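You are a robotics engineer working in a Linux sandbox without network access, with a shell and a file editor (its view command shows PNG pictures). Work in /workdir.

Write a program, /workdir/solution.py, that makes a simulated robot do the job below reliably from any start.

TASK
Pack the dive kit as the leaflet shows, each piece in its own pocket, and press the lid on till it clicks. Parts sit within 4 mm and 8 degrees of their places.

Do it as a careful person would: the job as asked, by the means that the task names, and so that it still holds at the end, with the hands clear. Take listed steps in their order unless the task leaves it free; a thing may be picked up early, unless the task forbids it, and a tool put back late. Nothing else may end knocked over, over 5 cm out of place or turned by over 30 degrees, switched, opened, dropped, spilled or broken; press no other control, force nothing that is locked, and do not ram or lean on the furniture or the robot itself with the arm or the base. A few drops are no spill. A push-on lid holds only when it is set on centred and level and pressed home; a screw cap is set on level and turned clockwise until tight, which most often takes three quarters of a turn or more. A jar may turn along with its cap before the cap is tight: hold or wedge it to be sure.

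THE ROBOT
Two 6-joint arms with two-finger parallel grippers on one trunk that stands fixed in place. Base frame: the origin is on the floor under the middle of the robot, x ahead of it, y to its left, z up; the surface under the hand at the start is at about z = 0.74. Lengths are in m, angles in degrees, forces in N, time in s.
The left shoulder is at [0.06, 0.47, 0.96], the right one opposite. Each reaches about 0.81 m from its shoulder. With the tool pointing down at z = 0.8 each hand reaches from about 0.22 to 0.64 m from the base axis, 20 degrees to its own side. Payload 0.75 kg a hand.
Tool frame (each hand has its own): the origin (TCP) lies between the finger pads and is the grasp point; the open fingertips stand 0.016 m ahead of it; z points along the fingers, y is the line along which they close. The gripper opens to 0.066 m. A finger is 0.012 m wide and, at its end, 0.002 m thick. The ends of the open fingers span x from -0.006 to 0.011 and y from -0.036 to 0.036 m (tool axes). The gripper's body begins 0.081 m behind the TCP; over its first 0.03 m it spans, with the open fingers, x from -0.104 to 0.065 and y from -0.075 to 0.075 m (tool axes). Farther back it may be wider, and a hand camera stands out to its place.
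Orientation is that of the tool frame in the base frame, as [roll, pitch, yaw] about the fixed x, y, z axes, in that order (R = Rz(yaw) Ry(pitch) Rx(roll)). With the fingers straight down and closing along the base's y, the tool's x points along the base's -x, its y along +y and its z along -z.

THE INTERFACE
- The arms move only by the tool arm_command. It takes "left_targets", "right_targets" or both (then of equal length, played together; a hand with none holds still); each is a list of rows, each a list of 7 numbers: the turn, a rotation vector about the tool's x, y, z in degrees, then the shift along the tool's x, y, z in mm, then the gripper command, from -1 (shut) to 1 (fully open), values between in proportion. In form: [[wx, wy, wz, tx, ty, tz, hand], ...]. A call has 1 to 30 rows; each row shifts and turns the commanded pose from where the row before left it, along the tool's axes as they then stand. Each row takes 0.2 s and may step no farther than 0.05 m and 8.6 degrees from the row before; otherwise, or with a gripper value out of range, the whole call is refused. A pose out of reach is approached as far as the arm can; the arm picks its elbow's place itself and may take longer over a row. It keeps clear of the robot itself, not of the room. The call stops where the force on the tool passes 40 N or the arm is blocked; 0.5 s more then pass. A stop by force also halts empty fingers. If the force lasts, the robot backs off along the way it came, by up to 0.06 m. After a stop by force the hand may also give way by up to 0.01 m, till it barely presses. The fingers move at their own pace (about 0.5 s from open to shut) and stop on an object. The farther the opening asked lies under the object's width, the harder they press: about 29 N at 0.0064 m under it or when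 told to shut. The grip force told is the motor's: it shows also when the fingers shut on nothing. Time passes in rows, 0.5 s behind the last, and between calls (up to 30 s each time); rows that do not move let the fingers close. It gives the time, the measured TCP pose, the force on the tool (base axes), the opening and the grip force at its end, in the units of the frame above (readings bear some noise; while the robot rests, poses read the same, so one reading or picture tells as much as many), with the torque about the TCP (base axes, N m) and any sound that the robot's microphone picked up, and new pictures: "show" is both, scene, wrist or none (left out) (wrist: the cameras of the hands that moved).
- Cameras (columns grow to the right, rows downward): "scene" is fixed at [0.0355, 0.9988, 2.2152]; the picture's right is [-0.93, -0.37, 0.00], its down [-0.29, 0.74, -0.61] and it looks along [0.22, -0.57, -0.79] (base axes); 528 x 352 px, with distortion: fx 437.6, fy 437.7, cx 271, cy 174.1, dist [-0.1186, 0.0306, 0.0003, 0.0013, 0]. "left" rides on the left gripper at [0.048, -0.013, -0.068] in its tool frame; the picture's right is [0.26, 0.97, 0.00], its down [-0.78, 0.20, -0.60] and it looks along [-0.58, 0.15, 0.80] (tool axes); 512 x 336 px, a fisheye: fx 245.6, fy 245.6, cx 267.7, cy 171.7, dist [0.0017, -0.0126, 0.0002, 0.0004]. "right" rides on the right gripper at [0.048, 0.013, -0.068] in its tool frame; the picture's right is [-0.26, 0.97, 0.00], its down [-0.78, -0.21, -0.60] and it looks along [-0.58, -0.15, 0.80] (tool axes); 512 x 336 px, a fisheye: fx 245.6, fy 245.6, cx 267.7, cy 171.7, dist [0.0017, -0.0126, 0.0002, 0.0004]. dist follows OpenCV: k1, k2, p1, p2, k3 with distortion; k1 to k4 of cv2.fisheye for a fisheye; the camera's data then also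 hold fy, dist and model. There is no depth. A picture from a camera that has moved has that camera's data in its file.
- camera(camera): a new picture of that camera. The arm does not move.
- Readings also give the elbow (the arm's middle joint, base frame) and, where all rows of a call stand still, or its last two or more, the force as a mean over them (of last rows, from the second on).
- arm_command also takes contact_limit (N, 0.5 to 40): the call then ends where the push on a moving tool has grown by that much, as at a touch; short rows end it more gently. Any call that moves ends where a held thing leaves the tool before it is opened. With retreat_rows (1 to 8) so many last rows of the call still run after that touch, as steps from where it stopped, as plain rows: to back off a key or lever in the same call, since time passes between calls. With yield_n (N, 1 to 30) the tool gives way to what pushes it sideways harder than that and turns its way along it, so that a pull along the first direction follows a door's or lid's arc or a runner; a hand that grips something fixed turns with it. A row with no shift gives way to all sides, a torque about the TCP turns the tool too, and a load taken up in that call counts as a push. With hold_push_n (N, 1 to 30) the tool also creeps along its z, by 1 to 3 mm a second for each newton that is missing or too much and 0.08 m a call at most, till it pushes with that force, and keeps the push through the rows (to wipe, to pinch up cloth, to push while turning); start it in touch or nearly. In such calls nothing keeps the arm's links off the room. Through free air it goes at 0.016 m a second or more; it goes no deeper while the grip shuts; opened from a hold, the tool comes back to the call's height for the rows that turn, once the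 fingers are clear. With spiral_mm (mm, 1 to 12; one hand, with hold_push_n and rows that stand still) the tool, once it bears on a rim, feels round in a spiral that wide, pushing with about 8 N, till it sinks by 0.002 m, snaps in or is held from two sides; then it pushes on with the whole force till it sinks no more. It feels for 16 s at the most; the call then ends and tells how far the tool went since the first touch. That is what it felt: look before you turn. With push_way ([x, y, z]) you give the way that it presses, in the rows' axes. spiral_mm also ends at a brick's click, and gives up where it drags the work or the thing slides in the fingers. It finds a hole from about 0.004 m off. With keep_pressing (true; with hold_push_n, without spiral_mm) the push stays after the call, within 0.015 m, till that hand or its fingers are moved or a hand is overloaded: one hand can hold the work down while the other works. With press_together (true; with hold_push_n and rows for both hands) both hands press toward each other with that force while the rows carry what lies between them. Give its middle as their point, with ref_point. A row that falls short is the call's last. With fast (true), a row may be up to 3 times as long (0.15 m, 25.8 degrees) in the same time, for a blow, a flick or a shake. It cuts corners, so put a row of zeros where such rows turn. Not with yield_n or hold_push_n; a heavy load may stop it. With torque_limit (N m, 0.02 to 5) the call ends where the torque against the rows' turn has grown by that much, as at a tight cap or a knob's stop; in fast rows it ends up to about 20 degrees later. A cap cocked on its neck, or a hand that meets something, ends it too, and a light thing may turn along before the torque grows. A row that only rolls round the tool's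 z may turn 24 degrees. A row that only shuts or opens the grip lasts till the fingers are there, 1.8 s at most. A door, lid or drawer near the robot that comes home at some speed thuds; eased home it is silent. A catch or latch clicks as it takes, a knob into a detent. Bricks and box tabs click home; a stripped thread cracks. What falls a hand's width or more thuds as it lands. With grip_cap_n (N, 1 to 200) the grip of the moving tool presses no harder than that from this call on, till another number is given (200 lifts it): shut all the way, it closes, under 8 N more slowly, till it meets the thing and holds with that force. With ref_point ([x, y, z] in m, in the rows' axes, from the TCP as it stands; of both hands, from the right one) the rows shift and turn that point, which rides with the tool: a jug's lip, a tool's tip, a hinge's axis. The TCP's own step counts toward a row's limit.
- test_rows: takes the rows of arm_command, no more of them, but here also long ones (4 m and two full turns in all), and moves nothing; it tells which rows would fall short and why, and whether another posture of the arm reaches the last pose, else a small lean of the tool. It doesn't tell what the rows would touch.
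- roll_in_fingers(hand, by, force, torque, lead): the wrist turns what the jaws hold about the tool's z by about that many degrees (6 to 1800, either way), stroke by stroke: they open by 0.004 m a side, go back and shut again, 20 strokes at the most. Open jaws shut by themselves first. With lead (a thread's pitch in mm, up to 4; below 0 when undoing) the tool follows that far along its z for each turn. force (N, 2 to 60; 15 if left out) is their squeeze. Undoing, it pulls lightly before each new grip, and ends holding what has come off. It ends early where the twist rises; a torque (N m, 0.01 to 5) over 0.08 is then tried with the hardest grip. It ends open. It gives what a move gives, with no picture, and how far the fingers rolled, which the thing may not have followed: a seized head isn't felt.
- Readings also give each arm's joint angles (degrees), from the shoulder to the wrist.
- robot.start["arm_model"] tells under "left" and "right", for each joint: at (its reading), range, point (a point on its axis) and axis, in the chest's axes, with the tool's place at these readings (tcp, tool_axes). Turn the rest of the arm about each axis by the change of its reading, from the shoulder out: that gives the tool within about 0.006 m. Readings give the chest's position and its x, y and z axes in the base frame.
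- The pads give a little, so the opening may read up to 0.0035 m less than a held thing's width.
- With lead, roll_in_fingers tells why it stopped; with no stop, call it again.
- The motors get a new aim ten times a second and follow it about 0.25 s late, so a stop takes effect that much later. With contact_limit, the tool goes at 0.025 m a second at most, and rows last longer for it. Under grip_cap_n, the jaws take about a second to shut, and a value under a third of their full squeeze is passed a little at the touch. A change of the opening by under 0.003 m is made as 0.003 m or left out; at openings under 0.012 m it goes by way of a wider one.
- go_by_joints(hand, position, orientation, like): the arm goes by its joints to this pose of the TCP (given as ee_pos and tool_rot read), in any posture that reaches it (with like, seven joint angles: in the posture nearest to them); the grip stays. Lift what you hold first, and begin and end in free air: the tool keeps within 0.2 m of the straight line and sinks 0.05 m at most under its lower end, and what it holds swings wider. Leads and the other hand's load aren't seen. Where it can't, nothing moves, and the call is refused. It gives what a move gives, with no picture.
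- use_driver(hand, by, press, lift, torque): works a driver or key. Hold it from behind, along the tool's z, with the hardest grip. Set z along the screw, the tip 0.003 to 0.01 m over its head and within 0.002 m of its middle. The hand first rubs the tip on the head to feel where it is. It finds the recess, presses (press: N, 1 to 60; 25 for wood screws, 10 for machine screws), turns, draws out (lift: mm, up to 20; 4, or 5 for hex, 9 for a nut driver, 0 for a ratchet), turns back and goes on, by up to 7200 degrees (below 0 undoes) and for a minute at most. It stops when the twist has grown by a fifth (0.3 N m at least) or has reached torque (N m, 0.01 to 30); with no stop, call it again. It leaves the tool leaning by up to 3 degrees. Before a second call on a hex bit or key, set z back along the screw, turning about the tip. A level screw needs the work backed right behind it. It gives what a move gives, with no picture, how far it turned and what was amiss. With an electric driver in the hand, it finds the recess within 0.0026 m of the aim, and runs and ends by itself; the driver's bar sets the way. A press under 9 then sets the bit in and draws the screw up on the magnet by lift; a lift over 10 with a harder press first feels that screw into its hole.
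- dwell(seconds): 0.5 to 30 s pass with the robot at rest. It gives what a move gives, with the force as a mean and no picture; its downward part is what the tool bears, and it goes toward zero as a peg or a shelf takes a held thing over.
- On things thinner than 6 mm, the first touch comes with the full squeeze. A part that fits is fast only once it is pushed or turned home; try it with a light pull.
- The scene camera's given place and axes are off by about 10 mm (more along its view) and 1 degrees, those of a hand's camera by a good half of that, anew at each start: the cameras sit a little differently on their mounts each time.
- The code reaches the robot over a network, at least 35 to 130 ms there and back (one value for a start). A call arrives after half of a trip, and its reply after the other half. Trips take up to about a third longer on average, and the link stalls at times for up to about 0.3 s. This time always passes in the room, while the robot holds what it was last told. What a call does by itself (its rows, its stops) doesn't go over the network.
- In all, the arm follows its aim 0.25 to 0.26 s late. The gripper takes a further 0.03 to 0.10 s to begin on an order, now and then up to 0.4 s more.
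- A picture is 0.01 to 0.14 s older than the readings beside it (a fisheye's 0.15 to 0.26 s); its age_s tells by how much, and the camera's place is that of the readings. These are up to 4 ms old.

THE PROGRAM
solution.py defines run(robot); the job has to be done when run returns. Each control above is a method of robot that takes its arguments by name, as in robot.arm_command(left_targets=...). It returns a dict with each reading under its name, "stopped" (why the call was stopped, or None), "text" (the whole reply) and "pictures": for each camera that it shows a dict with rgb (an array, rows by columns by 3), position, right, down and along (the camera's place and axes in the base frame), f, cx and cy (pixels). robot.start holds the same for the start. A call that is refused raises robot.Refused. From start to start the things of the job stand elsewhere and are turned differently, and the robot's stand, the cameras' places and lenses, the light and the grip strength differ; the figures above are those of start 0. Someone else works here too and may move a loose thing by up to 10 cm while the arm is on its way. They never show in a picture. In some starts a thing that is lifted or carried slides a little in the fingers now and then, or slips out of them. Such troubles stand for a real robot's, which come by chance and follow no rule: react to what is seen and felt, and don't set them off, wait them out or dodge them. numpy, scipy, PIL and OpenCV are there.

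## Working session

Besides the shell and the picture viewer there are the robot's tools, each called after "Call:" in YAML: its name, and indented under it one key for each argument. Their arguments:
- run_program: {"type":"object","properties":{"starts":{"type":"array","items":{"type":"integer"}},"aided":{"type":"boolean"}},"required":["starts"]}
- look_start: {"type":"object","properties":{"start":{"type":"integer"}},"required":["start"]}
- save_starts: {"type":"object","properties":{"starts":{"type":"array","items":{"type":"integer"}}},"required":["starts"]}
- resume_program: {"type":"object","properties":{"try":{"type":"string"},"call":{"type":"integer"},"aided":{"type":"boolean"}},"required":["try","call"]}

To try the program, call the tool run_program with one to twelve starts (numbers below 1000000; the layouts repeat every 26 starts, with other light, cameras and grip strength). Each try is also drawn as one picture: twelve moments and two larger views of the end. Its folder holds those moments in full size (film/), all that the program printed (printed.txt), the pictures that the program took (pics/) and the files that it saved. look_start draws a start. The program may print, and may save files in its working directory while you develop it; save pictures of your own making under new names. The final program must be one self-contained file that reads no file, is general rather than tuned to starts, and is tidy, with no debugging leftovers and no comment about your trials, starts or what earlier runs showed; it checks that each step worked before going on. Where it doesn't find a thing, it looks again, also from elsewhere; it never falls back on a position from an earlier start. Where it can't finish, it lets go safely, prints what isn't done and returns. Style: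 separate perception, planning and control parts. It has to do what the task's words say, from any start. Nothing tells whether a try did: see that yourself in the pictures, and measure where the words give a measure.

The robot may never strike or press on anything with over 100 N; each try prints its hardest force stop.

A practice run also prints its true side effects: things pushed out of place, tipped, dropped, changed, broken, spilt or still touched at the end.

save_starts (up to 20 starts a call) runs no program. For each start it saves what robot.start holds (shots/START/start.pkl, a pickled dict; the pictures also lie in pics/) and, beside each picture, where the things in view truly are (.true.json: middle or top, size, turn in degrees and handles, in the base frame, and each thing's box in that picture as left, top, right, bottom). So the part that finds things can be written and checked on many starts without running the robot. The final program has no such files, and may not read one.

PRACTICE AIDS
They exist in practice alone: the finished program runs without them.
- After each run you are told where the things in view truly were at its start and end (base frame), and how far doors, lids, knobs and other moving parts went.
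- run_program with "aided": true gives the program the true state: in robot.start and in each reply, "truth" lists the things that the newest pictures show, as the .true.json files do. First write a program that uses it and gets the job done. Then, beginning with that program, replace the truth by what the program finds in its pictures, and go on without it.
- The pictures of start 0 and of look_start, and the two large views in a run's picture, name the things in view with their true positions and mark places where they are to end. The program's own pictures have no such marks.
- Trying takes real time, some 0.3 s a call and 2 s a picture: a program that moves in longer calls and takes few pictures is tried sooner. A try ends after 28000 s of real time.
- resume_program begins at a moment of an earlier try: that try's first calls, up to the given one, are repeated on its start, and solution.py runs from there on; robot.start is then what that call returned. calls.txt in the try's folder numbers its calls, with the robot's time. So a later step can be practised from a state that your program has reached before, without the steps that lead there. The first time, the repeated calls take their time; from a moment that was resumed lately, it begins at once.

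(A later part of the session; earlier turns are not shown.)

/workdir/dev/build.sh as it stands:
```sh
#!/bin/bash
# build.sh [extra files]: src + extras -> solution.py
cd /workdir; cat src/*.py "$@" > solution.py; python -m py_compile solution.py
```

```bash
cd /workdir; cat src/64_worker.py src/70_job.py
```

```text
# ======================================================================
# Control: looking, picking and placing
# ======================================================================

@dataclass
class Hold:
    """A part in a hand."""
    part: Part
    arm: Arm
    width: float
    grasp: np.ndarray       # the tool's pose in the part's frame, as taken or as last slid to
    view: View              # of the part in that grasp
    origin: np.ndarray      # the tool's pose when it took the part
    square: bool            # whether the fingers lie flat on the part


class Worker:
    """Moves one arm at a time among the things on the table."""

    LOOK_OUTS = [(500, 0), (500, 160), (500, -160), (380, 0)]

    def __init__(self, robot):
        self.arms = [Arm(robot, side) for side in ('left', 'right')]
        self.bench = Bench(pose((*self.LOOK_OUTS[0], FOAM_TOP), (0, 0, -90)))
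        self.active, self.hold = None, None
        self.surveyed_from = []

    def travel(self, arm, joints, opening=None, show=False):
        """Go round all known things to some joint values, with the other arm parked."""
        if self.active not in (None, arm):
            self.park()
        self.active = arm
        obstacles = self.bench.obstacles(self.hold and self.hold.part)
        centres, radii = gripper_balls(opening or arm.opening)
        if opening:
            if clearance(arm.tool[None], (centres, radii), obstacles)[0] < 8:
                arm.rise(30)
            arm.grip = opening
        if self.hold:
            held, sizes = self.hold.part.kind.shape.balls
            centres, radii = np.vstack([centres, carry(inverse(self.hold.grasp), held)]), np.append(radii, sizes)
        route = plan_route(arm.kinematics, arm.joints, joints, (centres, radii), obstacles)
        arm.follow(route, rest=3 if show else 0, show=show)
        return arm.view() if show else None

    def hover(self, arm, tool, opening=None):
        """Go to just above a tool pose and look."""
        joints = arm.kinematics.joints(tool)
        if np.isnan(joints).any():
            raise Setback('the place is out of reach')
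        view = self.travel(arm, joints, opening, show=True)
        arm.go_by_joints(arm.command)
        return view

    def park(self):
        if self.active:
            self.travel(self.active, self.active.home, FULL_OPENING)
            self.active = None

    def tour(self, arm, stops):
        """Views from those of the stops that the arm gets to."""
        stops = list(stops)
        while stops:
            nearest = np.abs(np.array(stops) - arm.joints).max(1).argmin()
            try:
                yield self.travel(arm, stops.pop(nearest), FULL_OPENING, show=True)
            except Setback as setback:
                self.recover(setback)

    def get_ready(self):
        """Calibrate the cameras and the arms, and find the case; returns the views of it."""
        for arm in self.arms:
            arm.go_by_joints(arm.home)
            pictures = []
            for opening in (16.0, 40.0, FULL_OPENING):
                arm.set_grip(opening, show=True)
                pictures.append((arm.reply['pictures'][arm.side]['rgb'], arm.opening))
            arm.mount, arm.finger_masks = find_mount(arm.lens, arm.mount, pictures), {}
        taken = [(arm, view) for arm in self.arms for view in self.sight_case(arm)]
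        case, misfits = calibrate(self.arms, self.bench.case)
        for arm, some in zip(self.arms, np.split(misfits, [len(self.arms[0].sightings)])):
            arm.sightings = [sighting for sighting, misfit in zip(arm.sightings, some)
                             if misfit < max(3.0, 2.5 * np.median(some))]
        self.bench = Bench(calibrate(self.arms, case)[0])
        for arm, view in taken:
            view.camera = arm.kinematics.tool(view.joints) @ arm.mount
        return [view for _, view in taken]

    def sight_case(self, arm):
        """Look out for the case, then see it from many postures of one arm."""
        def note(view, fit):
            if fit.quality > 0.6:
                arm.sightings.append(Sighting(view, fit))
                level = pose((*fit.pose[:2, 3], FOAM_TOP), (0, 0, heading(fit.pose[:3, 0])))
                self.bench = Bench(calibrate([arm], level)[0])

        for x, y in self.LOOK_OUTS:
            stops = viewpoints(arm, np.array([x, y, FOAM_TOP]), 300, self.bench.obstacles(), 59.0)
            if len(stops) and not arm.sightings:
                upright = arm.kinematics.tool(stops)[:, 2, 2]
                for view in self.tour(arm, [stops[(np.abs(stops[:, 5]) / 90 + 3 * upright).argmin()]]):
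                    note(view, find_case(view))
        if not arm.sightings:
            raise Setback('the case is nowhere to be seen')
        target = self.bench.case[:3, 3] - 25 * arm.kinematics.sign * Y_AXIS
        stops = np.vstack([viewpoints(arm, target, distance, self.bench.obstacles(), 59.0, 24.0)
                           for distance in (170, 230)])
        views = []
        for view in self.tour(arm, stops[most_varied(stops * (3, 3, 2, 1, 1, 0.5), 9)]):
            note(view, acquire_case(view, self.bench.case))
            views.append(view)
        return views

    def survey(self, distance):
        """Views of the whole table, from other places than last time."""
        points = self.bench.open_ground(25.0, 12.0)
        across = carry(inverse(self.bench.frame), points)[:, 0]
        views = []
        for arm, side, count in zip(self.arms, (across < 60, across > -60), (4, 8)):
            targets = points[side][most_varied(points[side], 3 * count)]
            stops = covering_views(arm, points[side], targets, distance, self.bench.obstacles() + [self.ceiling()],
                                   count, self.surveyed_from)
            views += self.tour(arm, stops)
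        self.surveyed_from = [view.camera[:3, 3] for view in views]
        return views

    def ceiling(self):
        """A body that stands for whatever may be on the table unseen."""
        return TABLE, raised(self.bench.frame, 60.0)

    def inspect(self, place, radius=20.0, distance=150.0, count=2):
        """Views of the surroundings of a place, by the arm that is best placed for them."""
        obstacles = self.bench.obstacles() + [self.ceiling()] * bool(self.bench.missing())
        arm = max(self.arms, key=lambda arm: 25 * (arm is self.active) + min(
            60, len(viewpoints(arm, place, 1.25 * distance, obstacles, 33.0))))
        points = place + level_shifts(radius, radius / 3)
        targets = [place] if radius < 50 else place + level_shifts(radius / 2, radius / 2)
        return list(self.tour(arm, covering_views(arm, points, targets, distance, obstacles, count)))

    def pick(self, part, pickup):
        """Take a part and lift it."""
        arm, bench, width = pickup.arm, self.bench, pickup.width
        tool = part.pose @ pickup.tool
        way_up = unit(Z_AXIS - tool[2, 1] * tool[:3, 1])
        view = self.hover(arm, pose(LIFT * way_up) @ tool, pickup.opening)
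        if not bench.confirm(part, view):
            raise Setback(f'the {part.kind.name} is not where it was')
        tool = part.pose @ pickup.tool
        for height in (22, 13, 6, 2, 0):
            arm.step_to(pose(height * way_up) @ tool, TIP)
            if arm.error(pose(height * way_up) @ tool, TIP)[2] < -9:
                raise Setback(f'the fingers met something on their way to the {part.kind.name}')
        arm.settle(tool, TIP, 1.0, 1.5, tries=4)
        arm.set_grip(max(width - 10, 0), show=True)
        if not width - 3.0 < arm.opening < (pickup.opening - 2 if pickup.skew else width + 1.5):
            raise Setback(f'the fingers did not get hold of the {part.kind.name}')
        if pickup.skew:
            grasp = inverse(fit_in_pinch(part, arm.view(), carry(arm.tool, TIP), pickup.skew)) @ arm.tool
        else:
            grasp = squared_up(inverse(part.pose) @ arm.tool, pickup.tool)
        self.hold = Hold(part, arm, width, grasp, arm.view(), arm.tool, square=not pickup.skew)
        arm.load = part.kind.weight
        arm.rise(LIFT, show=True)
        self.check_hold(arm.view())

    def check_hold(self, view):
        """Update the held part's pose from a view; tells whether it has slid in the fingers."""
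        hold = self.hold
        if hold.arm.opening < hold.width - 5:
            raise Setback(f'the {hold.part.kind.name} slipped out of the fingers')
        fit, slid = fit_in_hand(hold.part.kind.shape, view, hold.arm.tool, hold.grasp, hold.view)
        hold.part.pose = fit.pose
        if slid:
            hold.grasp, hold.view = inverse(fit.pose) @ hold.arm.tool, view
        return slid

    def bring_over(self, target):
        """Carry the held part to just above a pose; the view from there, unless the part slid."""
        view = self.hover(self.hold.arm, raised(target @ self.hold.grasp, LIFT))
        return None if self.check_hold(view) else view

    def aim(self, target):
        """The tool pose that puts the held part at a pose, and its snug end in the tool's frame."""
        part, arm = self.hold.part, self.hold.arm
        tool = target @ inverse(part.pose) @ arm.tool
        end = np.append(target[:2, 3], part.kind.shape.bottom(target) + part.kind.lead)
        return tool, carry(inverse(tool), end)

    def put_down(self, site):
        tool, focus = self.aim(site)
        self.hold.arm.lower(raised(tool, 3.0), focus, 9, 0, 0.4)
        if self.hold.arm.lower(tool, focus, 3, 3, 0.0) > 6:
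            self.bench.blocked.append(site[:3, 3])
            raise Setback(f'the {self.hold.part.kind.name} met something on its way down')
        self.hold.part.pose = site
        self.let_go()

    def insert(self, goal, view, offset, patient=True):
        """One try to get the held part down to a pose in the case; tells whether it went in.

        Unless patient, a part that stops short counts as in if it is well past the rim.
        """
        arm, kind = self.hold.arm, self.hold.part.kind
        goal = self.bench.refit_case([view]) @ pose(offset) @ inverse(self.bench.case) @ goal
        tool, focus = self.aim(goal)
        rim = FOAM_TOP - kind.shape.bottom(goal) - kind.lead
        inward = unit((arm.kinematics.shoulder - goal[:3, 3]) * (1, 1, 0))
        arm.clicks = 0
        arm.lower(raised(tool, rim + 4), focus, 6, 0, 0.4)
        for shift in (0.0, 0.7):
            aimed = pose(shift * inward) @ tool
            arm.settle(raised(aimed, rim + 2.5), focus, 0.3, 0.9, tries=14)
            left = arm.lower(aimed, focus, 4, 6, 0.0)
            on_rim = left > 3.2 and abs(left - rim) < 4
            if not on_rim or arm.clicks:
                break
        if on_rim and kind is not LID:
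            arm.feel_for_opening()
            left = arm.lower(tool, focus, 4, 6, 0.0)
            if norm(arm.error(tool, focus)[:2]) > 4:
                return False
        if left > (3.2 if patient else max(3.2, rim - 5)) and not (kind is LID and arm.clicks):
            return False
        if kind.lead:
            arm.settle(raised(tool, left), TIP, 0.5, 3.0, tries=4)
        self.hold.part.pose = goal
        return True

    def let_go(self, rise=True):
        arm = self.hold.arm
        arm.load = 0.0
        arm.follow([arm.joints])
        opening, self.hold = opening_for(max(self.hold.width, arm.opening)), None
        arm.set_grip(opening)
        if rise:
            arm.rise(LIFT, show=True)

    def put_back(self):
        """Set the held part down where it was taken from."""
        arm, part, origin = self.hold.arm, self.hold.part, self.hold.origin
        self.hover(arm, raised(origin, LIFT))
        arm.lower(origin, TIP, 5, 3, 0.0)
        part.pose = arm.tool @ inverse(self.hold.grasp)
        self.let_go()

    def press_lid(self, arm, lid):
        """With a finger on either side of the handle, press ever harder; tells whether it clicked."""
        arm.set_grip(30.0)
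        try:
            tool = raised(arm.tool, lid.pose[2, 3] + LID_PLATE - carry(arm.tool, TIP)[2])
            arm.lower(tool, TIP, 5, 3, 0.0)
            touch = arm.joints
            for push in range(8, 39, 5):
                if not arm.clicks:
                    arm.load = -push
                    arm.send([touch - arm.slack(touch, np.eye(6)[1])] * 4)
            arm.load = 0.0
            arm.rise(LIFT + 15)
        except Setback as setback:
            self.recover(setback)
        return arm.clicks > 0

    def recover(self, setback):
        print(f'Setback: {setback}')
        for _ in range(3 * (self.active is not None)):
            try:
                return self.get_clear()
            except Setback as further:
                print(f'Setback: {further}')

    def get_clear(self):
        """Get the hand clear of the work and find out what it holds."""
        arm, hold = self.active, self.hold
        arm.load = max(arm.load, 0.0)
        arm.relax()
        if hold:
            arm.set_grip(arm.grip)
            hold.part.pose = arm.tool @ inverse(hold.grasp)
            if arm.opening < hold.width - 5:
                hold.part.pose[2, 3] = self.bench.level(hold.part.pose[None, :3, 3])[0] + 10
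                self.bench.forget(hold.part)
                self.hold, arm.load = None, 0.0
        elif arm.grip < arm.opening - 2:
            arm.set_grip(opening_for(arm.opening))
        if carry(arm.tool, TIP)[2] < FOAM_TOP + 50:
            arm.rise(LIFT)


# ======================================================================
# The job
# ======================================================================

class Job:
    """Packs the parts in the leaflet's order, checks them all, and closes the case."""

    ATTEMPTS, SURVEYS = 10, 6
    OFFSETS = [(0, 0, 0), (0, 0, 0), (1.5, 0, 0), (-1.5, 0, 0), (0, 1.5, 0), (0, -1.5, 0)]

    def __init__(self, robot):
        self.worker = Worker(robot)
        self.seats = [(kind, seat_in(pocket, kind)) for kind in KIT for pocket in POCKETS[kind.name]]
        self.packed = [None] * len(self.seats)
        self.surveys = 0
        self.closed = False

    @property
    def bench(self):
        return self.worker.bench

    def undone(self):
        return [index for index, part in enumerate(self.packed) if not (part and part.packed)]

    def run(self):
        views = self.worker.get_ready()
        self.bench.find_leaflet(views)
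        self.survey(280.0, views)
        for _ in range(4):
            for index in self.undone():
                self.packed[index] = self.fit(*self.seats[index])
            self.check_kit()
            if not self.undone():
                self.closed = self.fit(LID, LID_SEAT) is not None
                return

    def survey(self, distance, views=()):
        self.surveys += 1
        views = self.worker.survey(distance) + list(views)
        if self.bench.leaflet[0] is not LEAFLET:
            self.bench.find_leaflet(views)
        self.bench.review(views, self.bench.case[:3, 3], radius=np.inf)
        for thorough in (False, True):
            self.bench.search(views, thorough=thorough)
        self.bench.lost = []

    def account(self, views):
        """Find what has gone missing: in the views at hand, about its last place, or anywhere."""
        bench = self.bench
        bench.search(views)
        for place in list(bench.lost):
            if bench.missing():
                views = self.worker.inspect(place, radius=110.0, distance=230.0, count=3)
                bench.review(views, place)
                bench.search(views)
                bench.search(views, [place], thorough=True)
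        if bench.missing() and self.surveys < self.SURVEYS:
            self.survey(230.0)
        bench.lost = []

    def locate(self, kind, seat, skips):
        """A loose part of a kind, freshly measured: the nearest to a seat, but for some skips."""
        bench = self.bench
        for _ in range(4):
            if bench.lost or all(part.packed for part in bench.of_kind(kind)):
                self.account([])
            loose = sorted((part for part in bench.of_kind(kind) if not part.packed),
                           key=lambda part: gap(part.pose, bench.case @ seat)[0])
            if not loose:
                break
            part = loose[skips % len(loose)]
            views = self.worker.inspect(carry(part.pose, kind.grips[0].middle))
            if not bench.remeasure(part, views):
                bench.forget(part)
            bench.review(views, part.pose[:3, 3], part)
            if bench.lost:
                self.account(views)
            if part in bench.parts:
                return part
        raise Setback(f'the {kind.name} cannot be found')

    def fit(self, kind, seat):
        """Get a part of a kind into a seat in the case; the part, if that worked."""
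        worker, bench = self.worker, self.bench
        shunned, skips = [], 0
        for _ in range(self.ATTEMPTS):
            try:
                part = worker.hold.part if worker.hold else self.locate(kind, seat, skips)
                if kind is not LID and not worker.hold and bench.is_at_seat(kind, part.pose, seat):
                    part.packed = True
                    return part
                transfer = Transfer(part, *release_poses(kind, bench.case @ seat), worker.arms, bench)
                if not worker.hold:
                    pickup = transfer.first_grasp(part.pose, shunned)
                    if pickup is None:
                        skips += 1
                        raise Setback(f'no hand can take the {kind.name}')
                    shunned.append(part.pose @ pickup.tool)
                    worker.pick(part, pickup)
                    shunned.pop()
                if self.deliver(transfer) and self.finish(part, seat):
                    return part
            except Setback as setback:
                worker.recover(setback)
            if skips > needed(kind):
                break
        self.empty_hands()
        return None

    def deliver(self, transfer):
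        """Bring the held part to its goal or to a place for a new grasp; tells if it is at the goal."""
        worker, offsets = self.worker, list(self.OFFSETS)
        for _ in range(len(offsets) + 4):
            hold = worker.hold
            target, is_goal = transfer.next_place(hold.arm, hold.grasp, hold.width,
                                                  to_goal=hold.square and bool(offsets))
            if target is None:
                break
            view = worker.bring_over(target)
            if view and not is_goal:
                worker.put_down(target)
                return False
            patient = len(offsets) == len(self.OFFSETS)
            if view and worker.insert(target, view, offsets.pop(0), patient):
                return True
        worker.put_back()
        return False

    def finish(self, part, seat):
        """Let go of a part that is in its place; tells whether it then sits as it should."""
        worker, arm = self.worker, self.worker.hold.arm
        worker.let_go(rise=part.kind is not LID)
        if part.kind is LID:
            return worker.press_lid(arm, part)
        return self.check_seat(part, seat, [arm.view()])

    def check_seat(self, part, seat, views):
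        """Whether a part is packed; where the views leave doubt, it is looked at from elsewhere."""
        part.packed = bool(views) and self.bench.is_plainly_seated(part, seat, views)
        if not part.packed:
            self.bench.settle_doubt(part, seat, self.worker.inspect(self.bench.mouth(seat), count=3))
        return part.packed

    def check_kit(self):
        """Look over the case again, and mark what no longer sits right as loose."""
        bench = self.bench
        views = self.worker.inspect(bench.case[:3, 3], radius=120.0, distance=190.0, count=4)
        bench.case = bench.refit_case(views)
        for part, (_, seat) in zip(self.packed, self.seats):
            if part and part.packed:
                self.check_seat(part, seat, bench.best_views(views, bench.mouth(seat), part))

    def empty_hands(self):
        for _ in range(2):
            try:
                if self.worker.hold:
                    self.worker.put_back()
            except Setback as setback:
                self.worker.recover(setback)

    def report(self):
        names = [self.seats[index][0].name for index in self.undone()]
        if names:
            print('Not packed:', ', '.join(names))
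        print('The kit is packed and the lid has clicked home.' if self.closed else 'The lid is not on.')


def run(robot):
    job = Job(robot)
    for step in (job.run, job.empty_hands, job.worker.park):
        try:
            step()
        except Setback as setback:
            job.worker.recover(setback)
    job.report()
```

```bash
cd /workdir; cat dev/trace.py; cat dev/replay.py; cat dev/plansim.py; cat dev/ed.py; ls dev runs
```

```text
import pickle, time, traceback, functools, sys
np.set_printoptions(suppress=True, precision=1, linewidth=200)
KN={k.name:k for k in KIT+[LID]}
def kind_of(name): return ([k for n,k in KN.items() if n in name]+[None])[0]
class Recorder:
    def __init__(s, robot):
        s.robot=robot; s.start=robot.start; s.Refused=robot.Refused; s.log=[dict(name='start',kw={},reply=robot.start,tag='start')]; s.tag=[]; s.truth=robot.start.get('truth',[]); s.marks=[]; s.t0=time.time(); s.wait=0
    def __getattr__(s, name):
        if name.startswith('__'): raise AttributeError(name)
        def call(**kw):
            t=time.time()
            try: r=getattr(s.robot,name)(**kw)
            except s.Refused as e: say('REFUSED',name,e); s.log.append(dict(name=name,kw=kw,reply=None,tag='refused')); raise
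            s.wait+=time.time()-t
            s.log.append(dict(name=name,kw=kw,reply=dict(r),tag='/'.join(s.tag)))
            if r.get('pictures') and 'truth' in r: s.truth=r['truth']
            if r['stopped']: say('STOPPED',r['stopped'])
            for l in r['text'].split('\n'):
                if l.startswith('heard'): say('HEARD',l)
            return r
        return call
REC=None; JOB=None; GAUGE=np.eye(4); OUT=open('trace.txt','w')
def say(*a):
    print('%4d'%(len(REC.log)-1),*a,file=OUT,flush=True)
def vs(kind,P):
    T=[t for t in REC.truth if kind_of(t['name']) is kind]
    if not T or P is None: return '-'
    P=GAUGE@P; t=min(T,key=lambda t:norm(np.array(t['centre'])*1000-P[:3,3])); e=P[:3,3]-np.array(t['centre'])*1000; tl=angle_between(P[:3,2],Z_AXIS)
    dy=wrap(kind.folds*(heading(P[:3,0])-t['yaw']))/kind.folds if kind.folds<ROUND and t['tilt']<45 else 0
    return 'err%s yaw%.1f tilt%.0f/%d%s'%(e,dy,tl,t['tilt'],' <<<' if norm(e)>3 or abs(dy)>4 or abs(tl-t['tilt'])>5 else '')
def loc(P): return carry(inverse(JOB.bench.frame),P[:3,3]).round(0).astype(int)
def hook(owner,name,after=None,before=None):
    f=owner[name] if isinstance(owner,dict) else getattr(owner,name)
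    def g(*a,**k):
        REC.tag.append(name); t=time.time(); w=REC.wait
        try:
            if before: before(*a,**k)
            r=f(*a,**k)
        finally: REC.tag.pop()
        if after: after(r,time.time()-t-(REC.wait-w),*a,**k)
        return r
    if isinstance(owner,dict): owner[name]=g
    else: setattr(owner,name,g)
def snapshot(label):
    w=JOB.worker; b=w.bench
    REC.marks.append(dict(call=len(REC.log)-1,label=label,frame=b.frame,case=b.case,leaflet=(b.leaflet[0] is LEAFLET,b.leaflet[1]),parts=[(p.kind.name,p.pose.copy(),p.packed,p.quality) for p in b.parts],
        packed=[b.parts.index(p) if p in b.parts else None for p in JOB.packed],active=w.active and w.active.side,gauge=GAUGE,hold=w.hold and (b.parts.index(w.hold.part),w.hold.grasp,w.hold.width,w.hold.origin),
        arms={a.side:dict(mount=a.mount,offsets=a.kinematics.offsets,stand=a.kinematics.stand,flange=a.kinematics.flange,command=a.command.copy(),trim=a.trim.copy(),grip=a.grip) for a in w.arms}))
def ready(r,dt,w):
    global GAUGE
    red=[t for t in REC.start.get('truth',[]) if t['name']=='red filter']
    if red: GAUGE=pose(np.array(red[0]['centre'])*1000+[10,240,14],(0,0,-90))@inverse(w.bench.case)
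    say('ready %.0fs'%dt,[len(a.sightings) for a in w.arms],'case',w.bench.case[:3,3],'gauge',twist_between(w.bench.case,GAUGE@w.bench.case),[a.kinematics.offsets for a in w.arms]); snapshot('ready')
def searched(r,dt,b,views,*a,**k):
    new=[p for p in b.parts if not hasattr(p,'told')]
    if new or dt>1: say('search %.0fs'%dt,len(views),'views',k,'missing',[k.name for k in b.missing()])
    for p in new:
        p.told=True; REC_truth=REC.truth
        if len(views)>8: REC.truth=list({(t['name'],tuple(t['centre'])):t for l in REC.log for t in (l['reply'] or {}).get('truth',[])}.values())
        say('   found',p.kind.name,'%.2f'%p.quality,loc(p.pose),vs(p.kind,p.pose)); REC.truth=REC_truth
    snapshot('search')
def install():
    hook(Worker,'get_ready',ready); hook(Worker,'survey'); hook(Worker,'inspect'); hook(Worker,'sight_case'); hook(Worker,'put_down'); hook(Worker,'let_go'); hook(Worker,'recover',lambda r,dt,w,s:say('recovered; holding',bool(w.hold)))
    hook(Worker,'put_back',before=lambda w:say('PUT BACK'))
    hook(globals(),'find_case',lambda r,dt,v:say('find_case q%.2f %.1fs'%(r.quality,dt),r.pose[:3,3]))
    hook(Bench,'find_leaflet',lambda r,dt,b,v:say('leaflet',r,loc(b.leaflet[1]),'%.0f'%heading((inverse(b.frame)@b.leaflet[1])[:3,0])))
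    hook(Bench,'search',searched); hook(Bench,'forget',lambda r,dt,b,p:say('FORGET',p.kind.name,loc(p.pose),vs(p.kind,p.pose)))
    hook(Bench,'remeasure',lambda r,dt,b,p,v:(say('  seen',r,'%.2f %.0fs'%(p.quality,dt),loc(p.pose),vs(p.kind,p.pose)),snapshot('seen')))
    hook(Bench,'confirm',lambda r,dt,b,p,v:say('  confirm',r,vs(p.kind,p.pose)))
    hook(Bench,'fit_at_seat',lambda r,dt,b,p,seat,v:say('  seat',p.kind.name,len(v),'q%.2f shown%.2f'%(r.quality,r.shown),'off',(r.pose-b.case@seat)[:3,3],vs(p.kind,r.pose)))
    hook(Bench,'settle_doubt',lambda r,dt,b,p,seat,v:say('  doubt ->',p.packed,'%.0fs'%dt,vs(p.kind,p.pose)))
    hook(Arm,'feel_for_opening',lambda r,dt,a:say('    spiral',' | '.join(l for l in REC.log[-2]['reply']['text'].split('\n') if 'spiral' in l or 'felt' in l or 'touch' in l or 'sank' in l)))
    hook(Job,'fit',lambda r,dt,j,k,s:say('  done' if r else '  FAILED','cpu %.0fs clock %.0f real %.0f'%(dt,[l for l in REC.log if l['reply']][-1]['reply']['clock'],time.time()-REC.t0)),lambda j,k,s:(say('==',k.name),snapshot('fit '+k.name)))
    hook(Job,'check_kit',before=lambda j:(say('== check'),snapshot('check')))
    hook(Worker,'pick',before=lambda w,p,k:say('  pick',k.arm.side,'w%.0f tilt%.0f margin%.0f'%(k.width,angle_between((p.pose@k.tool)[:3,2],-Z_AXIS),k.arm.kinematics.margin(k.arm.kinematics.joints(p.pose@k.tool))),'tip',carry(k.tool,TIP),'SKEW %d'%k.skew if k.skew else ''))
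    def inhand(r,dt,shape,view,tool,grasp,earlier):
        h=JOB.worker.hold; say('    hand q%.2f shown%.2f'%(r[0].quality,r[0].shown),'SLID' if r[1] else '','w%.1f'%(h.arm.opening-h.width),twist_between(inverse(grasp),inverse(tool)@r[0].pose),vs(h.part.kind,r[0].pose)); snapshot('hand')
    hook(globals(),'fit_in_hand',inhand)
    hook(globals(),'fit_in_pinch',lambda r,dt,p,v,t,s:say('    pinch turned',twist_between(p.pose,r),'opening %.1f'%JOB.worker.active.opening,vs(p.kind,r)))
    hook(Worker,'bring_over',before=lambda w,t:say('  to',loc(t),'tilt%.0f/%.0f'%(angle_between(t[:3,2],Z_AXIS),angle_between((t@w.hold.grasp)[:3,2],-Z_AXIS))))
    hook(Worker,'insert',lambda r,dt,w,g,v,o,p:say('    insert',r,o))
    hook(Worker,'press_lid',lambda r,dt,w,a,l:say('    press',r))
    hook(Arm,'lower',lambda r,dt,a,t,f,step,beyond,l:beyond and say('    lower left %.1f'%r,a.error(t,f)))
_run=run; _Job=Job; _print=print
def print(*a,**k):
    if 'file' not in k: say('PRINT',*a)
    _print(*a,**k)
def run(robot):
    global REC
    REC=Recorder(robot); init=Job.__init__
    def newinit(s,r):
        global JOB
        init(s,r); JOB=s
        if 'RESUME' in globals(): RESUME(s)
    Job.__init__=newinit; install()
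    try: _run(REC)
    except Exception: say(traceback.format_exc()); _print('CRASH',traceback.format_exc()[-300:])
    finally: pickle.dump((REC.log,REC.marks),open('log.pkl','wb'))
"""offline access to a traced run"""
from data import *
KN={k.name:k for k in KIT+[LID]}
def kind_of(name): return ([k for n,k in KN.items() if n in name]+[None])[0]
class Run:
    def __init__(s,run):
        s.log,s.marks=pickle.load(open(glob.glob(f'/workdir/runs/{run}*/log.pkl')[0],'rb')); st=s.log[0]['reply']
        s.arms={h:Arm(FakeRobot(st),h) for h in ('left','right')}; m=s.marks[0]; s.gauge=m['gauge']; s.frame=m['frame']
        for h,a in s.arms.items():
            d=m['arms'][h]; a.mount=d['mount']; a.kinematics.offsets,a.kinematics.stand,a.kinematics.flange=d['offsets'],d['stand'],d['flange']
    def mark(s,call): return [m for m in s.marks if m['call']<=call][-1]
    def bench(s,call=None,m=None):
        m=m or s.mark(call); b=Bench(m['frame']); b.case=m['case']; b.leaflet=(LEAFLET if m['leaflet'][0] else LEAFLET_ROOM,m['leaflet'][1])
        b.parts=[Part(KN[n],P.copy(),pk,q) for n,P,pk,q in m['parts']]; return b
    def view(s,i):
        r=s.log[i]['reply']; h=[h for h in r['pictures'] if h!='scene'][0]; a=s.arms[h]; a.read(r); v=a.view(); v.call=i; v.arm=a; v.tool=a.tool; return v
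    def pics(s,tag='',lo=1,hi=10**9): return [i for i,l in enumerate(s.log) if lo<=i<=hi and l['reply'] and l['reply'].get('pictures') and tag in l['tag']]
    def views(s,tag='',lo=1,hi=10**9): return [s.view(i) for i in s.pics(tag,lo,hi)]
    def truth(s,call=10**9):
        T={}
        for l in s.log[:call+1]:
            for t in (l['reply'] or {}).get('truth',[]): T[t['name']]=t
        return T
    def things(s,call=10**9):
        T=[]
        for l in s.log[:call+1]:
            for t in (l['reply'] or {}).get('truth',[]):
                if kind_of(t['name']): T=[u for u in T if u['name']!=t['name'] or norm(np.subtract(u['centre'],t['centre']))>0.008]+[t]
        return T
    def place(s,t): return carry(inverse(s.gauge),np.array(t['centre'])*1000)
    def tpose(s,t): return inverse(s.gauge)@tpose(t)
    def loc(s,p): return carry(inverse(s.frame),p).round(0).astype(int)
def save(name,ims,cols=4):
    h=max(i.shape[0] for i in ims); w=max(i.shape[1] for i in ims); rows=(len(ims)+cols-1)//cols; out=np.zeros((rows*h,min(cols,len(ims))*w,3),np.uint8)
    for k,i in enumerate(ims): out[k//cols*h:k//cols*h+i.shape[0],k%cols*w:k%cols*w+i.shape[1]]=i
    cv2.imwrite(f'/workdir/view/{name}.png',out)
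def commands(R):
    """per call: side, commanded joints of each row, measured joints at the end"""
    cmd={h:None for h in R.arms}; out={}
    for i,l in enumerate(R.log):
        r=l['reply']
        if not r or i==0: continue
        if l['name']=='go_by_joints':
            h=l['kw']['hand']; T=pose(np.array(l['kw']['position'])*1000); T[:3,:3]=Rotation.from_euler('xyz',l['kw']['orientation'],degrees=True).as_matrix(); Ts=[T]
        elif l['name']=='arm_command':
            h='left' if 'left_targets' in l['kw'] else 'right'; T=cmd[h]; Ts=[]
            for row in l['kw'][h+'_targets']: T=T@pose(row[3:6],row[:3]); Ts.append(T)
        else: continue
        a=R.arms[h]; a.read(r); cmd[h]=a.reading if r['stopped'] else T
        out[i]=(h,a.kinematics.ideal_joints(np.array(Ts)),a.joints.copy())
    return out
def hand_cases(R):
    """(call, kind, view, tool, grasp, truth) for each in-hand fit"""
    out=[]
    for m in R.marks:
        if m['label']=='hand':
            i=R.pics(hi=m['call'])[-1]; v=R.view(i); R.arms[v.arm.side].read(R.log[m['call']]['reply']); k=KN[m['parts'][m['hold'][0]][0]]
            tool=v.arm.tool; P=tool@inverse(m['hold'][1]); T=[t for t in R.log[i]['reply'].get('truth',[]) if kind_of(t['name']) is k]
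            out.append((m['call'],k,v,tool,m['hold'][1],min(T,key=lambda t:norm(R.place(t)-P[:3,3])) if T else None))
    return out
import sys; sys.path.insert(0,'dev')
from data import *
KN={k.name:k for k in KIT+[LID]}
def kind_of(name): return [k for n,k in KN.items() if n in name and not (n=='light' and 'dive' not in name)][0]
def layout(s,rng):
    T=[]; on=False
    for l in open('/workdir/alltrue.txt'):
        if l.startswith('---'): on=int(l.split()[-1])==s; continue
        if on and 'holder' not in l and '[' in l:
            name=l[:l.index('[')].strip(); c=np.array(eval(l[l.index('['):l.index(']')+1]))*1000; yaw=float(l.split('yaw')[1].split()[0]); tilt=float(l.split('tilt')[1].split()[0]); z=eval(l.split(' z ')[1].split('size')[0])
            k=kind_of(name); P=pose(c,(0,0,yaw))
            if tilt>150: P=P@UPSIDE_DOWN
            elif tilt>60:
                P=P@about(X_AXIS,tilt) if k.name=='screw' or z[1]-z[0]<0.02 else P@about(Y_AXIS,tilt)
            elif tilt>0:
                d=[(abs(c[0]-x),v) for x,v in ((327,-X_AXIS),(658,X_AXIS))]+[(abs(c[1]+460),-Y_AXIS),(abs(c[1]-420),Y_AXIS)]
                red=None; T.append([k,P,tilt]); continue
            T.append([k,P,0])
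    red=[P for k,P,_ in T if k.name=='red filter'][0][:3,3]; case=pose((red[0]+10,red[1]+240,FOAM_TOP),(0,0,-90)); parts=[]
    for k,P,t in T:
        if t:
            c=P[:3,3]-[red[0]-500,red[1]+210,0]; v=min([(abs(c[0]-327),-X_AXIS),(abs(c[0]-658),X_AXIS),(abs(c[1]+460),-Y_AXIS),(abs(c[1]-420),Y_AXIS)],key=lambda a:a[0])[1]
            P=nudge(P,np.r_[0,0,0,np.cross(Z_AXIS,v)*t])
        parts.append(Part(k,P))
    return case,parts
class FA:
    def __init__(s,side,rng): s.side=side; s.kinematics=Kinematics(side); s.kinematics.offsets=rng.normal(0,2,6)
def describe(arm,tool):
    q=arm.kinematics.joints(tool); return '%s t%2.0f m%2.0f e%2.0f'%(arm.side[0],angle_between(tool[:3,2],-Z_AXIS),arm.kinematics.margin(q),q[2])
def simulate(s,only=None,leaf=(90,222,0)):
    rng=np.random.default_rng(s); case,parts=layout(s%26,rng); arms=[FA(h,rng) for h in ('left','right')]; legs=0; t00=time.time()
    b=Bench(case); b.parts=parts; b.leaflet=(LEAFLET,case@pose((*leaf[:2],-48),(0,0,leaf[2])))
    for kind in KIT+[LID]:
        for pocket in POCKETS.get(kind.name,[None]):
            seat=case@(seat_in(pocket,kind) if pocket else LID_SEAT)
            t0=time.time(); part=min([p for p in parts if p.kind is kind and not p.packed],key=lambda p:gap(p.pose,seat)[0])
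            if only and not any(o in kind.name for o in only): part.pose=seat; part.packed=True; continue
            out=''
            for leg in range(5):
                tr=Transfer(part,*release_poses(kind,seat),arms,b); pk=tr.first_grasp(part.pose)
                if pk is None: out+=' NO GRASP'; break
                arm,g,w=pk.arm,pk.tool,pk.width; lean=abs(pk.skew)
                P,done=tr.next_place(arm,g,w,not pk.skew); legs+=1
                if P is None: out+=' NO PLACE'; break
                out+=' | %s%s w%2.0f tip%s > %s %s'%(describe(arm,part.pose@pk.tool),' LEAN%d'%round(lean) if lean>1 else '',w,carry(g,TIP).round(0).astype(int),describe(arm,P@g),'drop %.0f tilt %.0f'%(kind.shape.bottom(P)-kind.shape.bottom(seat),angle_between(P[:3,2],Z_AXIS)) if done else str(carry(inverse(case),P[:3,3])[:2].round(0))+'z%.0f'%P[2,2])
                part.pose=P
                if done: break
            print('%2d %-8s %4.1fs'%(s,kind.name[:8],time.time()-t0),out,flush=True); part.pose=seat; part.packed=True
    if not only: print('   legs',legs,'time %.0f'%(time.time()-t00))
if __name__=='__main__':
    for s in eval(sys.argv[1]): simulate(s,sys.argv[2:])
def sub(f,a,b):
    f='/workdir/src/'+f if '/' not in f else f
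    s=open(f).read(); assert s.count(a)==1,(f,a,s.count(a)); open(f,'w').write(s.replace(a,b))
def between(f,a,z,b):
    """replace from the start of a up to (not including) z"""
    f='/workdir/src/'+f if '/' not in f else f
    s=open(f).read(); assert s.count(a)==1,(f,a,s.count(a)); i=s.index(a); j=s.index(z,i+1) if z else len(s); open(f,'w').write(s[:i]+b+s[j:])
dev:
base.py
build.sh
build_exp.sh
cam.py
carve.py
caseba.py
caseba2.py
common.py
data.py
e1.py
e10.py
e11.py
e12.py
e13.py
e2.py
e3.py
e4.py
e5.py
e6.py
e7.py
e8.py
e9.py
ecommon.py
ed.py
errm.py
fing.pkl
fing0.py
fing1.py
fing2.py
fric.pkl
kin.py
lib.py
mkviews.py
mont.py
p1.py
p2.py
p3.py
p4.py
plansim.py
plot.py
rec.py
replay.py
sets.py
shapefit.py
shapes_float.pkl
shapes_housing.pkl
steps.pkl
surveyonly.py
t1.py
t10.py
t11.py
t12.py
t13.py
t14.py
t15.py
t16.py
t17.py
t18.py
t19.py
t2.py
t20.py
t21.py
t22.py
t23.py
t3.py
t4.py
t5.py
t6.py
t7.py
t8.py
t9.py
trace.py
u1.py
u10.py
u11.py
u12.py
u13.py
u14.py
u15.py
u16.py
u2.py
u3.py
u4.py
u5.py
u6.py
u7.py
u8.py
u9.py
v1.py
v2.py
v3.py
v4.py
v5.py
v6.py
views.pkl

runs:
003_start2
004_start0
005_start0
005_start4
005_start9
006_start0
007_start0
008_start0
009_start0
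010_start0
010_start13
010_start9
011_start0
012_start0
013_start0
014_start0
015_start0
015_start9
016_start17
016_start6
017_start27
018_start17
018_start27
018_start6
019_start26
019_start32
019_start35
019_start39
020_start52
020_start58
020_start61
020_start65
021_start1
021_start3
021_start5
021_start7
022_start12
022_start16
022_start23
022_start5
```

```bash
cd /workdir; dev/build.sh dev/trace.py; du -sh runs; df -h . | tail -1; free -m
```

```text
2.8G	runs
/dev/vda        252G  4.6G   77G   6% /
               total        used        free      shared  buff/cache   available
Mem:            3984         308        3758          13          83        3676
Swap:              0           0           0
```

Call:
run_program:
  starts: [0,2,4,6,8]
  aided: true

```text
start 0: the program ran to its end; ended at 1580 s after 761 calls; force stops 0; side effects: none; picture: runs/023_start0/film.png
truly, at the start (base frame, m): silver housing middle [0.61, -0.19, 0.768], turned -85.0 degrees; kit camera middle [0.65, -0.32, 0.763], turned 18.0 degrees; twin charger middle [0.64, -0.449, 0.762], turned 1.0 degrees; yellow float middle [0.389, -0.279, 0.762], turned -156.0 degrees; green dive light middle [0.315, -0.2, 0.76], turned -167.0 degrees; blue buckle middle [0.337, -0.359, 0.761], turned -178.0 degrees; blue buckle middle [0.553, -0.474, 0.758], turned 36.0 degrees; red filter middle [0.5, -0.21, 0.774], turned 0.0 degrees; purple filter middle [0.5, -0.24, 0.774], turned 0.0 degrees; orange filter middle [0.5, -0.18, 0.774], turned 0.0 degrees; white battery middle [0.583, -0.376, 0.765], turned -4.0 degrees; white battery middle [0.5, -0.315, 0.769], turned 0.0 degrees; white battery middle [0.5, -0.345, 0.769], turned 0.0 degrees; black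 knob screw middle [0.411, -0.587, 0.762], turned 22.0 degrees; black knob screw middle [0.482, -0.464, 0.761], turned 173.0 degrees; clear case lid middle [0.475, 0.325, 0.779], turned 1.0 degrees
truly, at the end (base frame, m): silver housing middle [0.559, 0.119, 0.786], turned -90.0 degrees; kit camera middle [0.56, 0.034, 0.789], turned -90.0 degrees; twin charger middle [0.559, -0.034, 0.788], turned 90.0 degrees; yellow float middle [0.444, 0.099, 0.787], turned 90.0 degrees; green dive light middle [0.496, -0.057, 0.787], turned 22.0 degrees; blue buckle middle [0.444, 0.001, 0.79], turned 90.0 degrees; blue buckle middle [0.444, -0.059, 0.79], turned -90.0 degrees; red filter middle [0.496, 0.145, 0.782], turned -180.0 degrees; purple filter middle [0.496, 0.117, 0.782], turned -180.0 degrees; orange filter middle [0.495, 0.09, 0.782], turned 180.0 degrees; white battery middle [0.495, -0.004, 0.786], turned 0.0 degrees; white battery middle [0.496, 0.052, 0.786], turned 180.0 degrees; white battery middle [0.496, 0.025, 0.786], turned 0.0 degrees; black knob screw middle [0.54, -0.088, 0.783], turned -102.0 degrees; black knob screw middle [0.577, -0.088, 0.784], turned 159.0 degrees; clear case lid middle [0.51, 0.03, 0.812], turned 90.0 degrees
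Setback: the battery is not where it was
The kit is packed and the lid has clicked home.

start 2: the program ran to its end; ended at 1522 s after 739 calls; force stops 0; side effects: none; picture: runs/023_start2/film.png
truly, at the start (base frame, m): silver housing middle [0.631, -0.188, 0.768], turned -25.0 degrees; kit camera middle [0.671, -0.316, 0.761], turned -121.0 degrees; twin charger middle [0.596, -0.469, 0.76], turned -64.0 degrees; yellow float middle [0.393, -0.173, 0.762], turned -27.0 degrees; green dive light middle [0.503, -0.452, 0.763], turned 39.0 degrees; blue buckle middle [0.585, -0.388, 0.761], turned -46.0 degrees; blue buckle middle [0.318, -0.473, 0.753], turned -12.0 degrees; red filter middle [0.5, -0.21, 0.774], turned 0.0 degrees; purple filter middle [0.5, -0.24, 0.774], turned 0.0 degrees; orange filter middle [0.5, -0.18, 0.774], turned 0.0 degrees; white battery middle [0.566, -0.298, 0.765], turned -33.0 degrees; white battery middle [0.5, -0.315, 0.769], turned 0.0 degrees; white battery middle [0.5, -0.345, 0.769], turned 0.0 degrees; black knob screw middle [0.333, -0.547, 0.762], turned -33.0 degrees; black knob screw middle [0.643, -0.551, 0.762], turned -4.0 degrees; clear case lid middle [0.565, 0.348, 0.778], turned -91.0 degrees
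truly, at the end (base frame, m): silver housing middle [0.562, 0.117, 0.786], turned -90.0 degrees; kit camera middle [0.56, 0.034, 0.789], turned -90.0 degrees; twin charger middle [0.561, -0.034, 0.788], turned 90.0 degrees; yellow float middle [0.444, 0.098, 0.787], turned 90.0 degrees; green dive light middle [0.497, -0.057, 0.787], turned -73.0 degrees; blue buckle middle [0.445, 0.001, 0.79], turned 90.0 degrees; blue buckle middle [0.445, -0.06, 0.79], turned -90.0 degrees; red filter middle [0.496, 0.145, 0.782], turned -179.0 degrees; purple filter middle [0.497, 0.117, 0.782], turned -180.0 degrees; orange filter middle [0.497, 0.088, 0.782], turned -180.0 degrees; white battery middle [0.496, 0.053, 0.786], turned 0.0 degrees; white battery middle [0.497, 0.025, 0.786], turned -180.0 degrees; white battery middle [0.496, -0.004, 0.786], turned 180.0 degrees; black knob screw middle [0.541, -0.088, 0.783], turned -109.0 degrees; black knob screw middle [0.579, -0.087, 0.783], turned 1.0 degrees; clear case lid middle [0.511, 0.03, 0.812], turned -90.0 degrees
The kit is packed and the lid has clicked home.

start 4: the program ran to its end; ended at 1614 s after 795 calls; force stops 0; side effects: none; picture: runs/023_start4/film.png
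truly, at the start (base frame, m): silver housing middle [0.623, -0.204, 0.768], turned -129.0 degrees; kit camera middle [0.335, -0.293, 0.763], turned 79.0 degrees; twin charger middle [0.62, -0.327, 0.762], turned -6.0 degrees; yellow float middle [0.358, -0.092, 0.762], turned -105.0 degrees; green dive light middle [0.5, -0.433, 0.763], turned -2.0 degrees; blue buckle middle [0.309, -0.207, 0.757], turned -103.0 degrees; blue buckle middle [0.694, -0.463, 0.753], turned -162.0 degrees; red filter middle [0.5, -0.21, 0.774], turned 0.0 degrees; purple filter middle [0.5, -0.24, 0.774], turned 0.0 degrees; orange filter middle [0.5, -0.18, 0.774], turned 0.0 degrees; white battery middle [0.523, -0.515, 0.757], turned -131.0 degrees; white battery middle [0.5, -0.315, 0.769], turned 0.0 degrees; white battery middle [0.5, -0.345, 0.769], turned 0.0 degrees; black knob screw middle [0.42, -0.315, 0.761], turned 114.0 degrees; black knob screw middle [0.343, -0.477, 0.765], turned -161.0 degrees; clear case lid middle [0.576, 0.336, 0.779], turned 13.0 degrees
truly, at the end (base frame, m): silver housing middle [0.56, 0.119, 0.786], turned -90.0 degrees; kit camera middle [0.56, 0.035, 0.789], turned -90.0 degrees; twin charger middle [0.56, -0.033, 0.788], turned 90.0 degrees; yellow float middle [0.443, 0.098, 0.787], turned -90.0 degrees; green dive light middle [0.496, -0.057, 0.787], turned 142.0 degrees; blue buckle middle [0.444, 0.001, 0.79], turned 90.0 degrees; blue buckle middle [0.444, -0.059, 0.79], turned -90.0 degrees; red filter middle [0.495, 0.146, 0.782], turned 0.0 degrees; purple filter middle [0.496, 0.118, 0.782], turned 1.0 degrees; orange filter middle [0.495, 0.089, 0.782], turned 0.0 degrees; white battery middle [0.495, -0.003, 0.786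], turned 0.0 degrees; white battery middle [0.496, 0.053, 0.786], turned 179.0 degrees; white battery middle [0.495, 0.024, 0.786], turned -180.0 degrees; black knob screw middle [0.577, -0.087, 0.783], turned 180.0 degrees; black knob screw middle [0.54, -0.087, 0.784], turned 138.0 degrees; clear case lid middle [0.509, 0.031, 0.812], turned -90.0 degrees
Setback: stopped in row 17 (right hand): the held thing left the tool; the commanded pose is now the measured one
Setback: stopped in row 6 (right hand): the held thing left the tool; the commanded pose is now the measured one
The kit is packed and the lid has clicked home.

start 6: the program ran to its end; ended at 1434 s after 714 calls; force stops 0; side effects: none; picture: runs/023_start6/film.png
truly, at the start (base frame, m): silver housing middle [0.669, -0.184, 0.766], turned -93.0 degrees; kit camera middle [0.336, -0.159, 0.763], turned 161.0 degrees; twin charger middle [0.624, -0.433, 0.762], turned -136.0 degrees; yellow float middle [0.362, -0.299, 0.762], turned -31.0 degrees; green dive light middle [0.437, -0.527, 0.755], turned -74.0 degrees; blue buckle middle [0.344, -0.546, 0.753], turned 37.0 degrees; blue buckle middle [0.645, -0.268, 0.761], turned -161.0 degrees; red filter middle [0.5, -0.21, 0.774], turned 0.0 degrees; purple filter middle [0.5, -0.24, 0.774], turned 0.0 degrees; orange filter middle [0.5, -0.18, 0.774], turned 0.0 degrees; white battery middle [0.551, -0.317, 0.765], turned 98.0 degrees; white battery middle [0.448, -0.328, 0.765], turned 134.0 degrees; white battery middle [0.5, -0.345, 0.769], turned 0.0 degrees; black knob screw middle [0.408, -0.191, 0.761], turned -112.0 degrees; black knob screw middle [0.567, -0.175, 0.761], turned 30.0 degrees; clear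 case lid middle [0.523, 0.341, 0.779], turned 179.0 degrees
truly, at the end (base frame, m): silver housing middle [0.56, 0.119, 0.786], turned -90.0 degrees; kit camera middle [0.56, 0.034, 0.789], turned -91.0 degrees; twin charger middle [0.559, -0.034, 0.788], turned -90.0 degrees; yellow float middle [0.444, 0.098, 0.787], turned 90.0 degrees; green dive light middle [0.496, -0.058, 0.787], turned -42.0 degrees; blue buckle middle [0.444, -0.059, 0.79], turned -90.0 degrees; blue buckle middle [0.445, 0.001, 0.79], turned -90.0 degrees; red filter middle [0.497, 0.145, 0.782], turned 0.0 degrees; purple filter middle [0.496, 0.118, 0.782], turned 0.0 degrees; orange filter middle [0.496, 0.088, 0.782], turned 0.0 degrees; white battery middle [0.495, 0.053, 0.786], turned 0.0 degrees; white battery middle [0.495, 0.024, 0.786], turned 180.0 degrees; white battery middle [0.495, -0.005, 0.786], turned 180.0 degrees; black knob screw middle [0.539, -0.087, 0.783], turned 166.0 degrees; black knob screw middle [0.577, -0.089, 0.783], turned 164.0 degrees; clear case lid middle [0.51, 0.03, 0.812], turned 90.0 degrees
The kit is packed and the lid has clicked home.

start 8: the program ran to its end; ended at 1194 s after 589 calls; force stops 0; side effects: none; picture: runs/023_start8/film.png
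truly, at the start (base frame, m): silver housing middle [0.56, -0.24, 0.768], turned -85.0 degrees; kit camera middle [0.571, -0.357, 0.763], turned -16.0 degrees; twin charger middle [0.464, -0.46, 0.762], turned -79.0 degrees; yellow float middle [0.367, -0.269, 0.762], turned -113.0 degrees; green dive light middle [0.42, -0.582, 0.755], turned 28.0 degrees; blue buckle middle [0.312, -0.131, 0.761], turned -13.0 degrees; blue buckle middle [0.308, -0.577, 0.753], turned -169.0 degrees; red filter middle [0.45, -0.26, 0.774], turned 0.0 degrees; purple filter middle [0.45, -0.29, 0.774], turned 0.0 degrees; orange filter middle [0.45, -0.23, 0.774], turned 0.0 degrees; white battery middle [0.384, -0.368, 0.765], turned -79.0 degrees; white battery middle [0.45, -0.365, 0.769], turned 0.0 degrees; white battery middle [0.45, -0.395, 0.769], turned 0.0 degrees; black knob screw middle [0.743, -0.404, 0.762], turned 96.0 degrees; black knob screw middle [0.546, -0.585, 0.753], turned -97.0 degrees; clear case lid middle [0.497, 0.284, 0.779], turned -14.0 degrees
truly, at the end (base frame, m): silver housing middle [0.51, 0.069, 0.786], turned -91.0 degrees; kit camera middle [0.509, -0.017, 0.789], turned -90.0 degrees; twin charger middle [0.509, -0.083, 0.788], turned 90.0 degrees; yellow float middle [0.393, 0.047, 0.787], turned 90.0 degrees; green dive light middle [0.447, -0.107, 0.787], turned 153.0 degrees; blue buckle middle [0.395, -0.049, 0.79], turned 90.0 degrees; blue buckle middle [0.393, -0.11, 0.79], turned 90.0 degrees; red filter middle [0.447, 0.095, 0.782], turned 0.0 degrees; purple filter middle [0.447, 0.068, 0.782], turned -180.0 degrees; orange filter middle [0.446, 0.039, 0.782], turned -180.0 degrees; white battery middle [0.446, -0.025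, 0.786], turned 180.0 degrees; white battery middle [0.447, 0.003, 0.786], turned 180.0 degrees; white battery middle [0.447, -0.054, 0.786], turned 179.0 degrees; black knob screw middle [0.528, -0.138, 0.783], turned 12.0 degrees; black knob screw middle [0.491, -0.138, 0.783], turned -75.0 degrees; clear case lid middle [0.46, -0.02, 0.812], turned 90.0 degrees
The kit is packed and the lid has clicked home.
```

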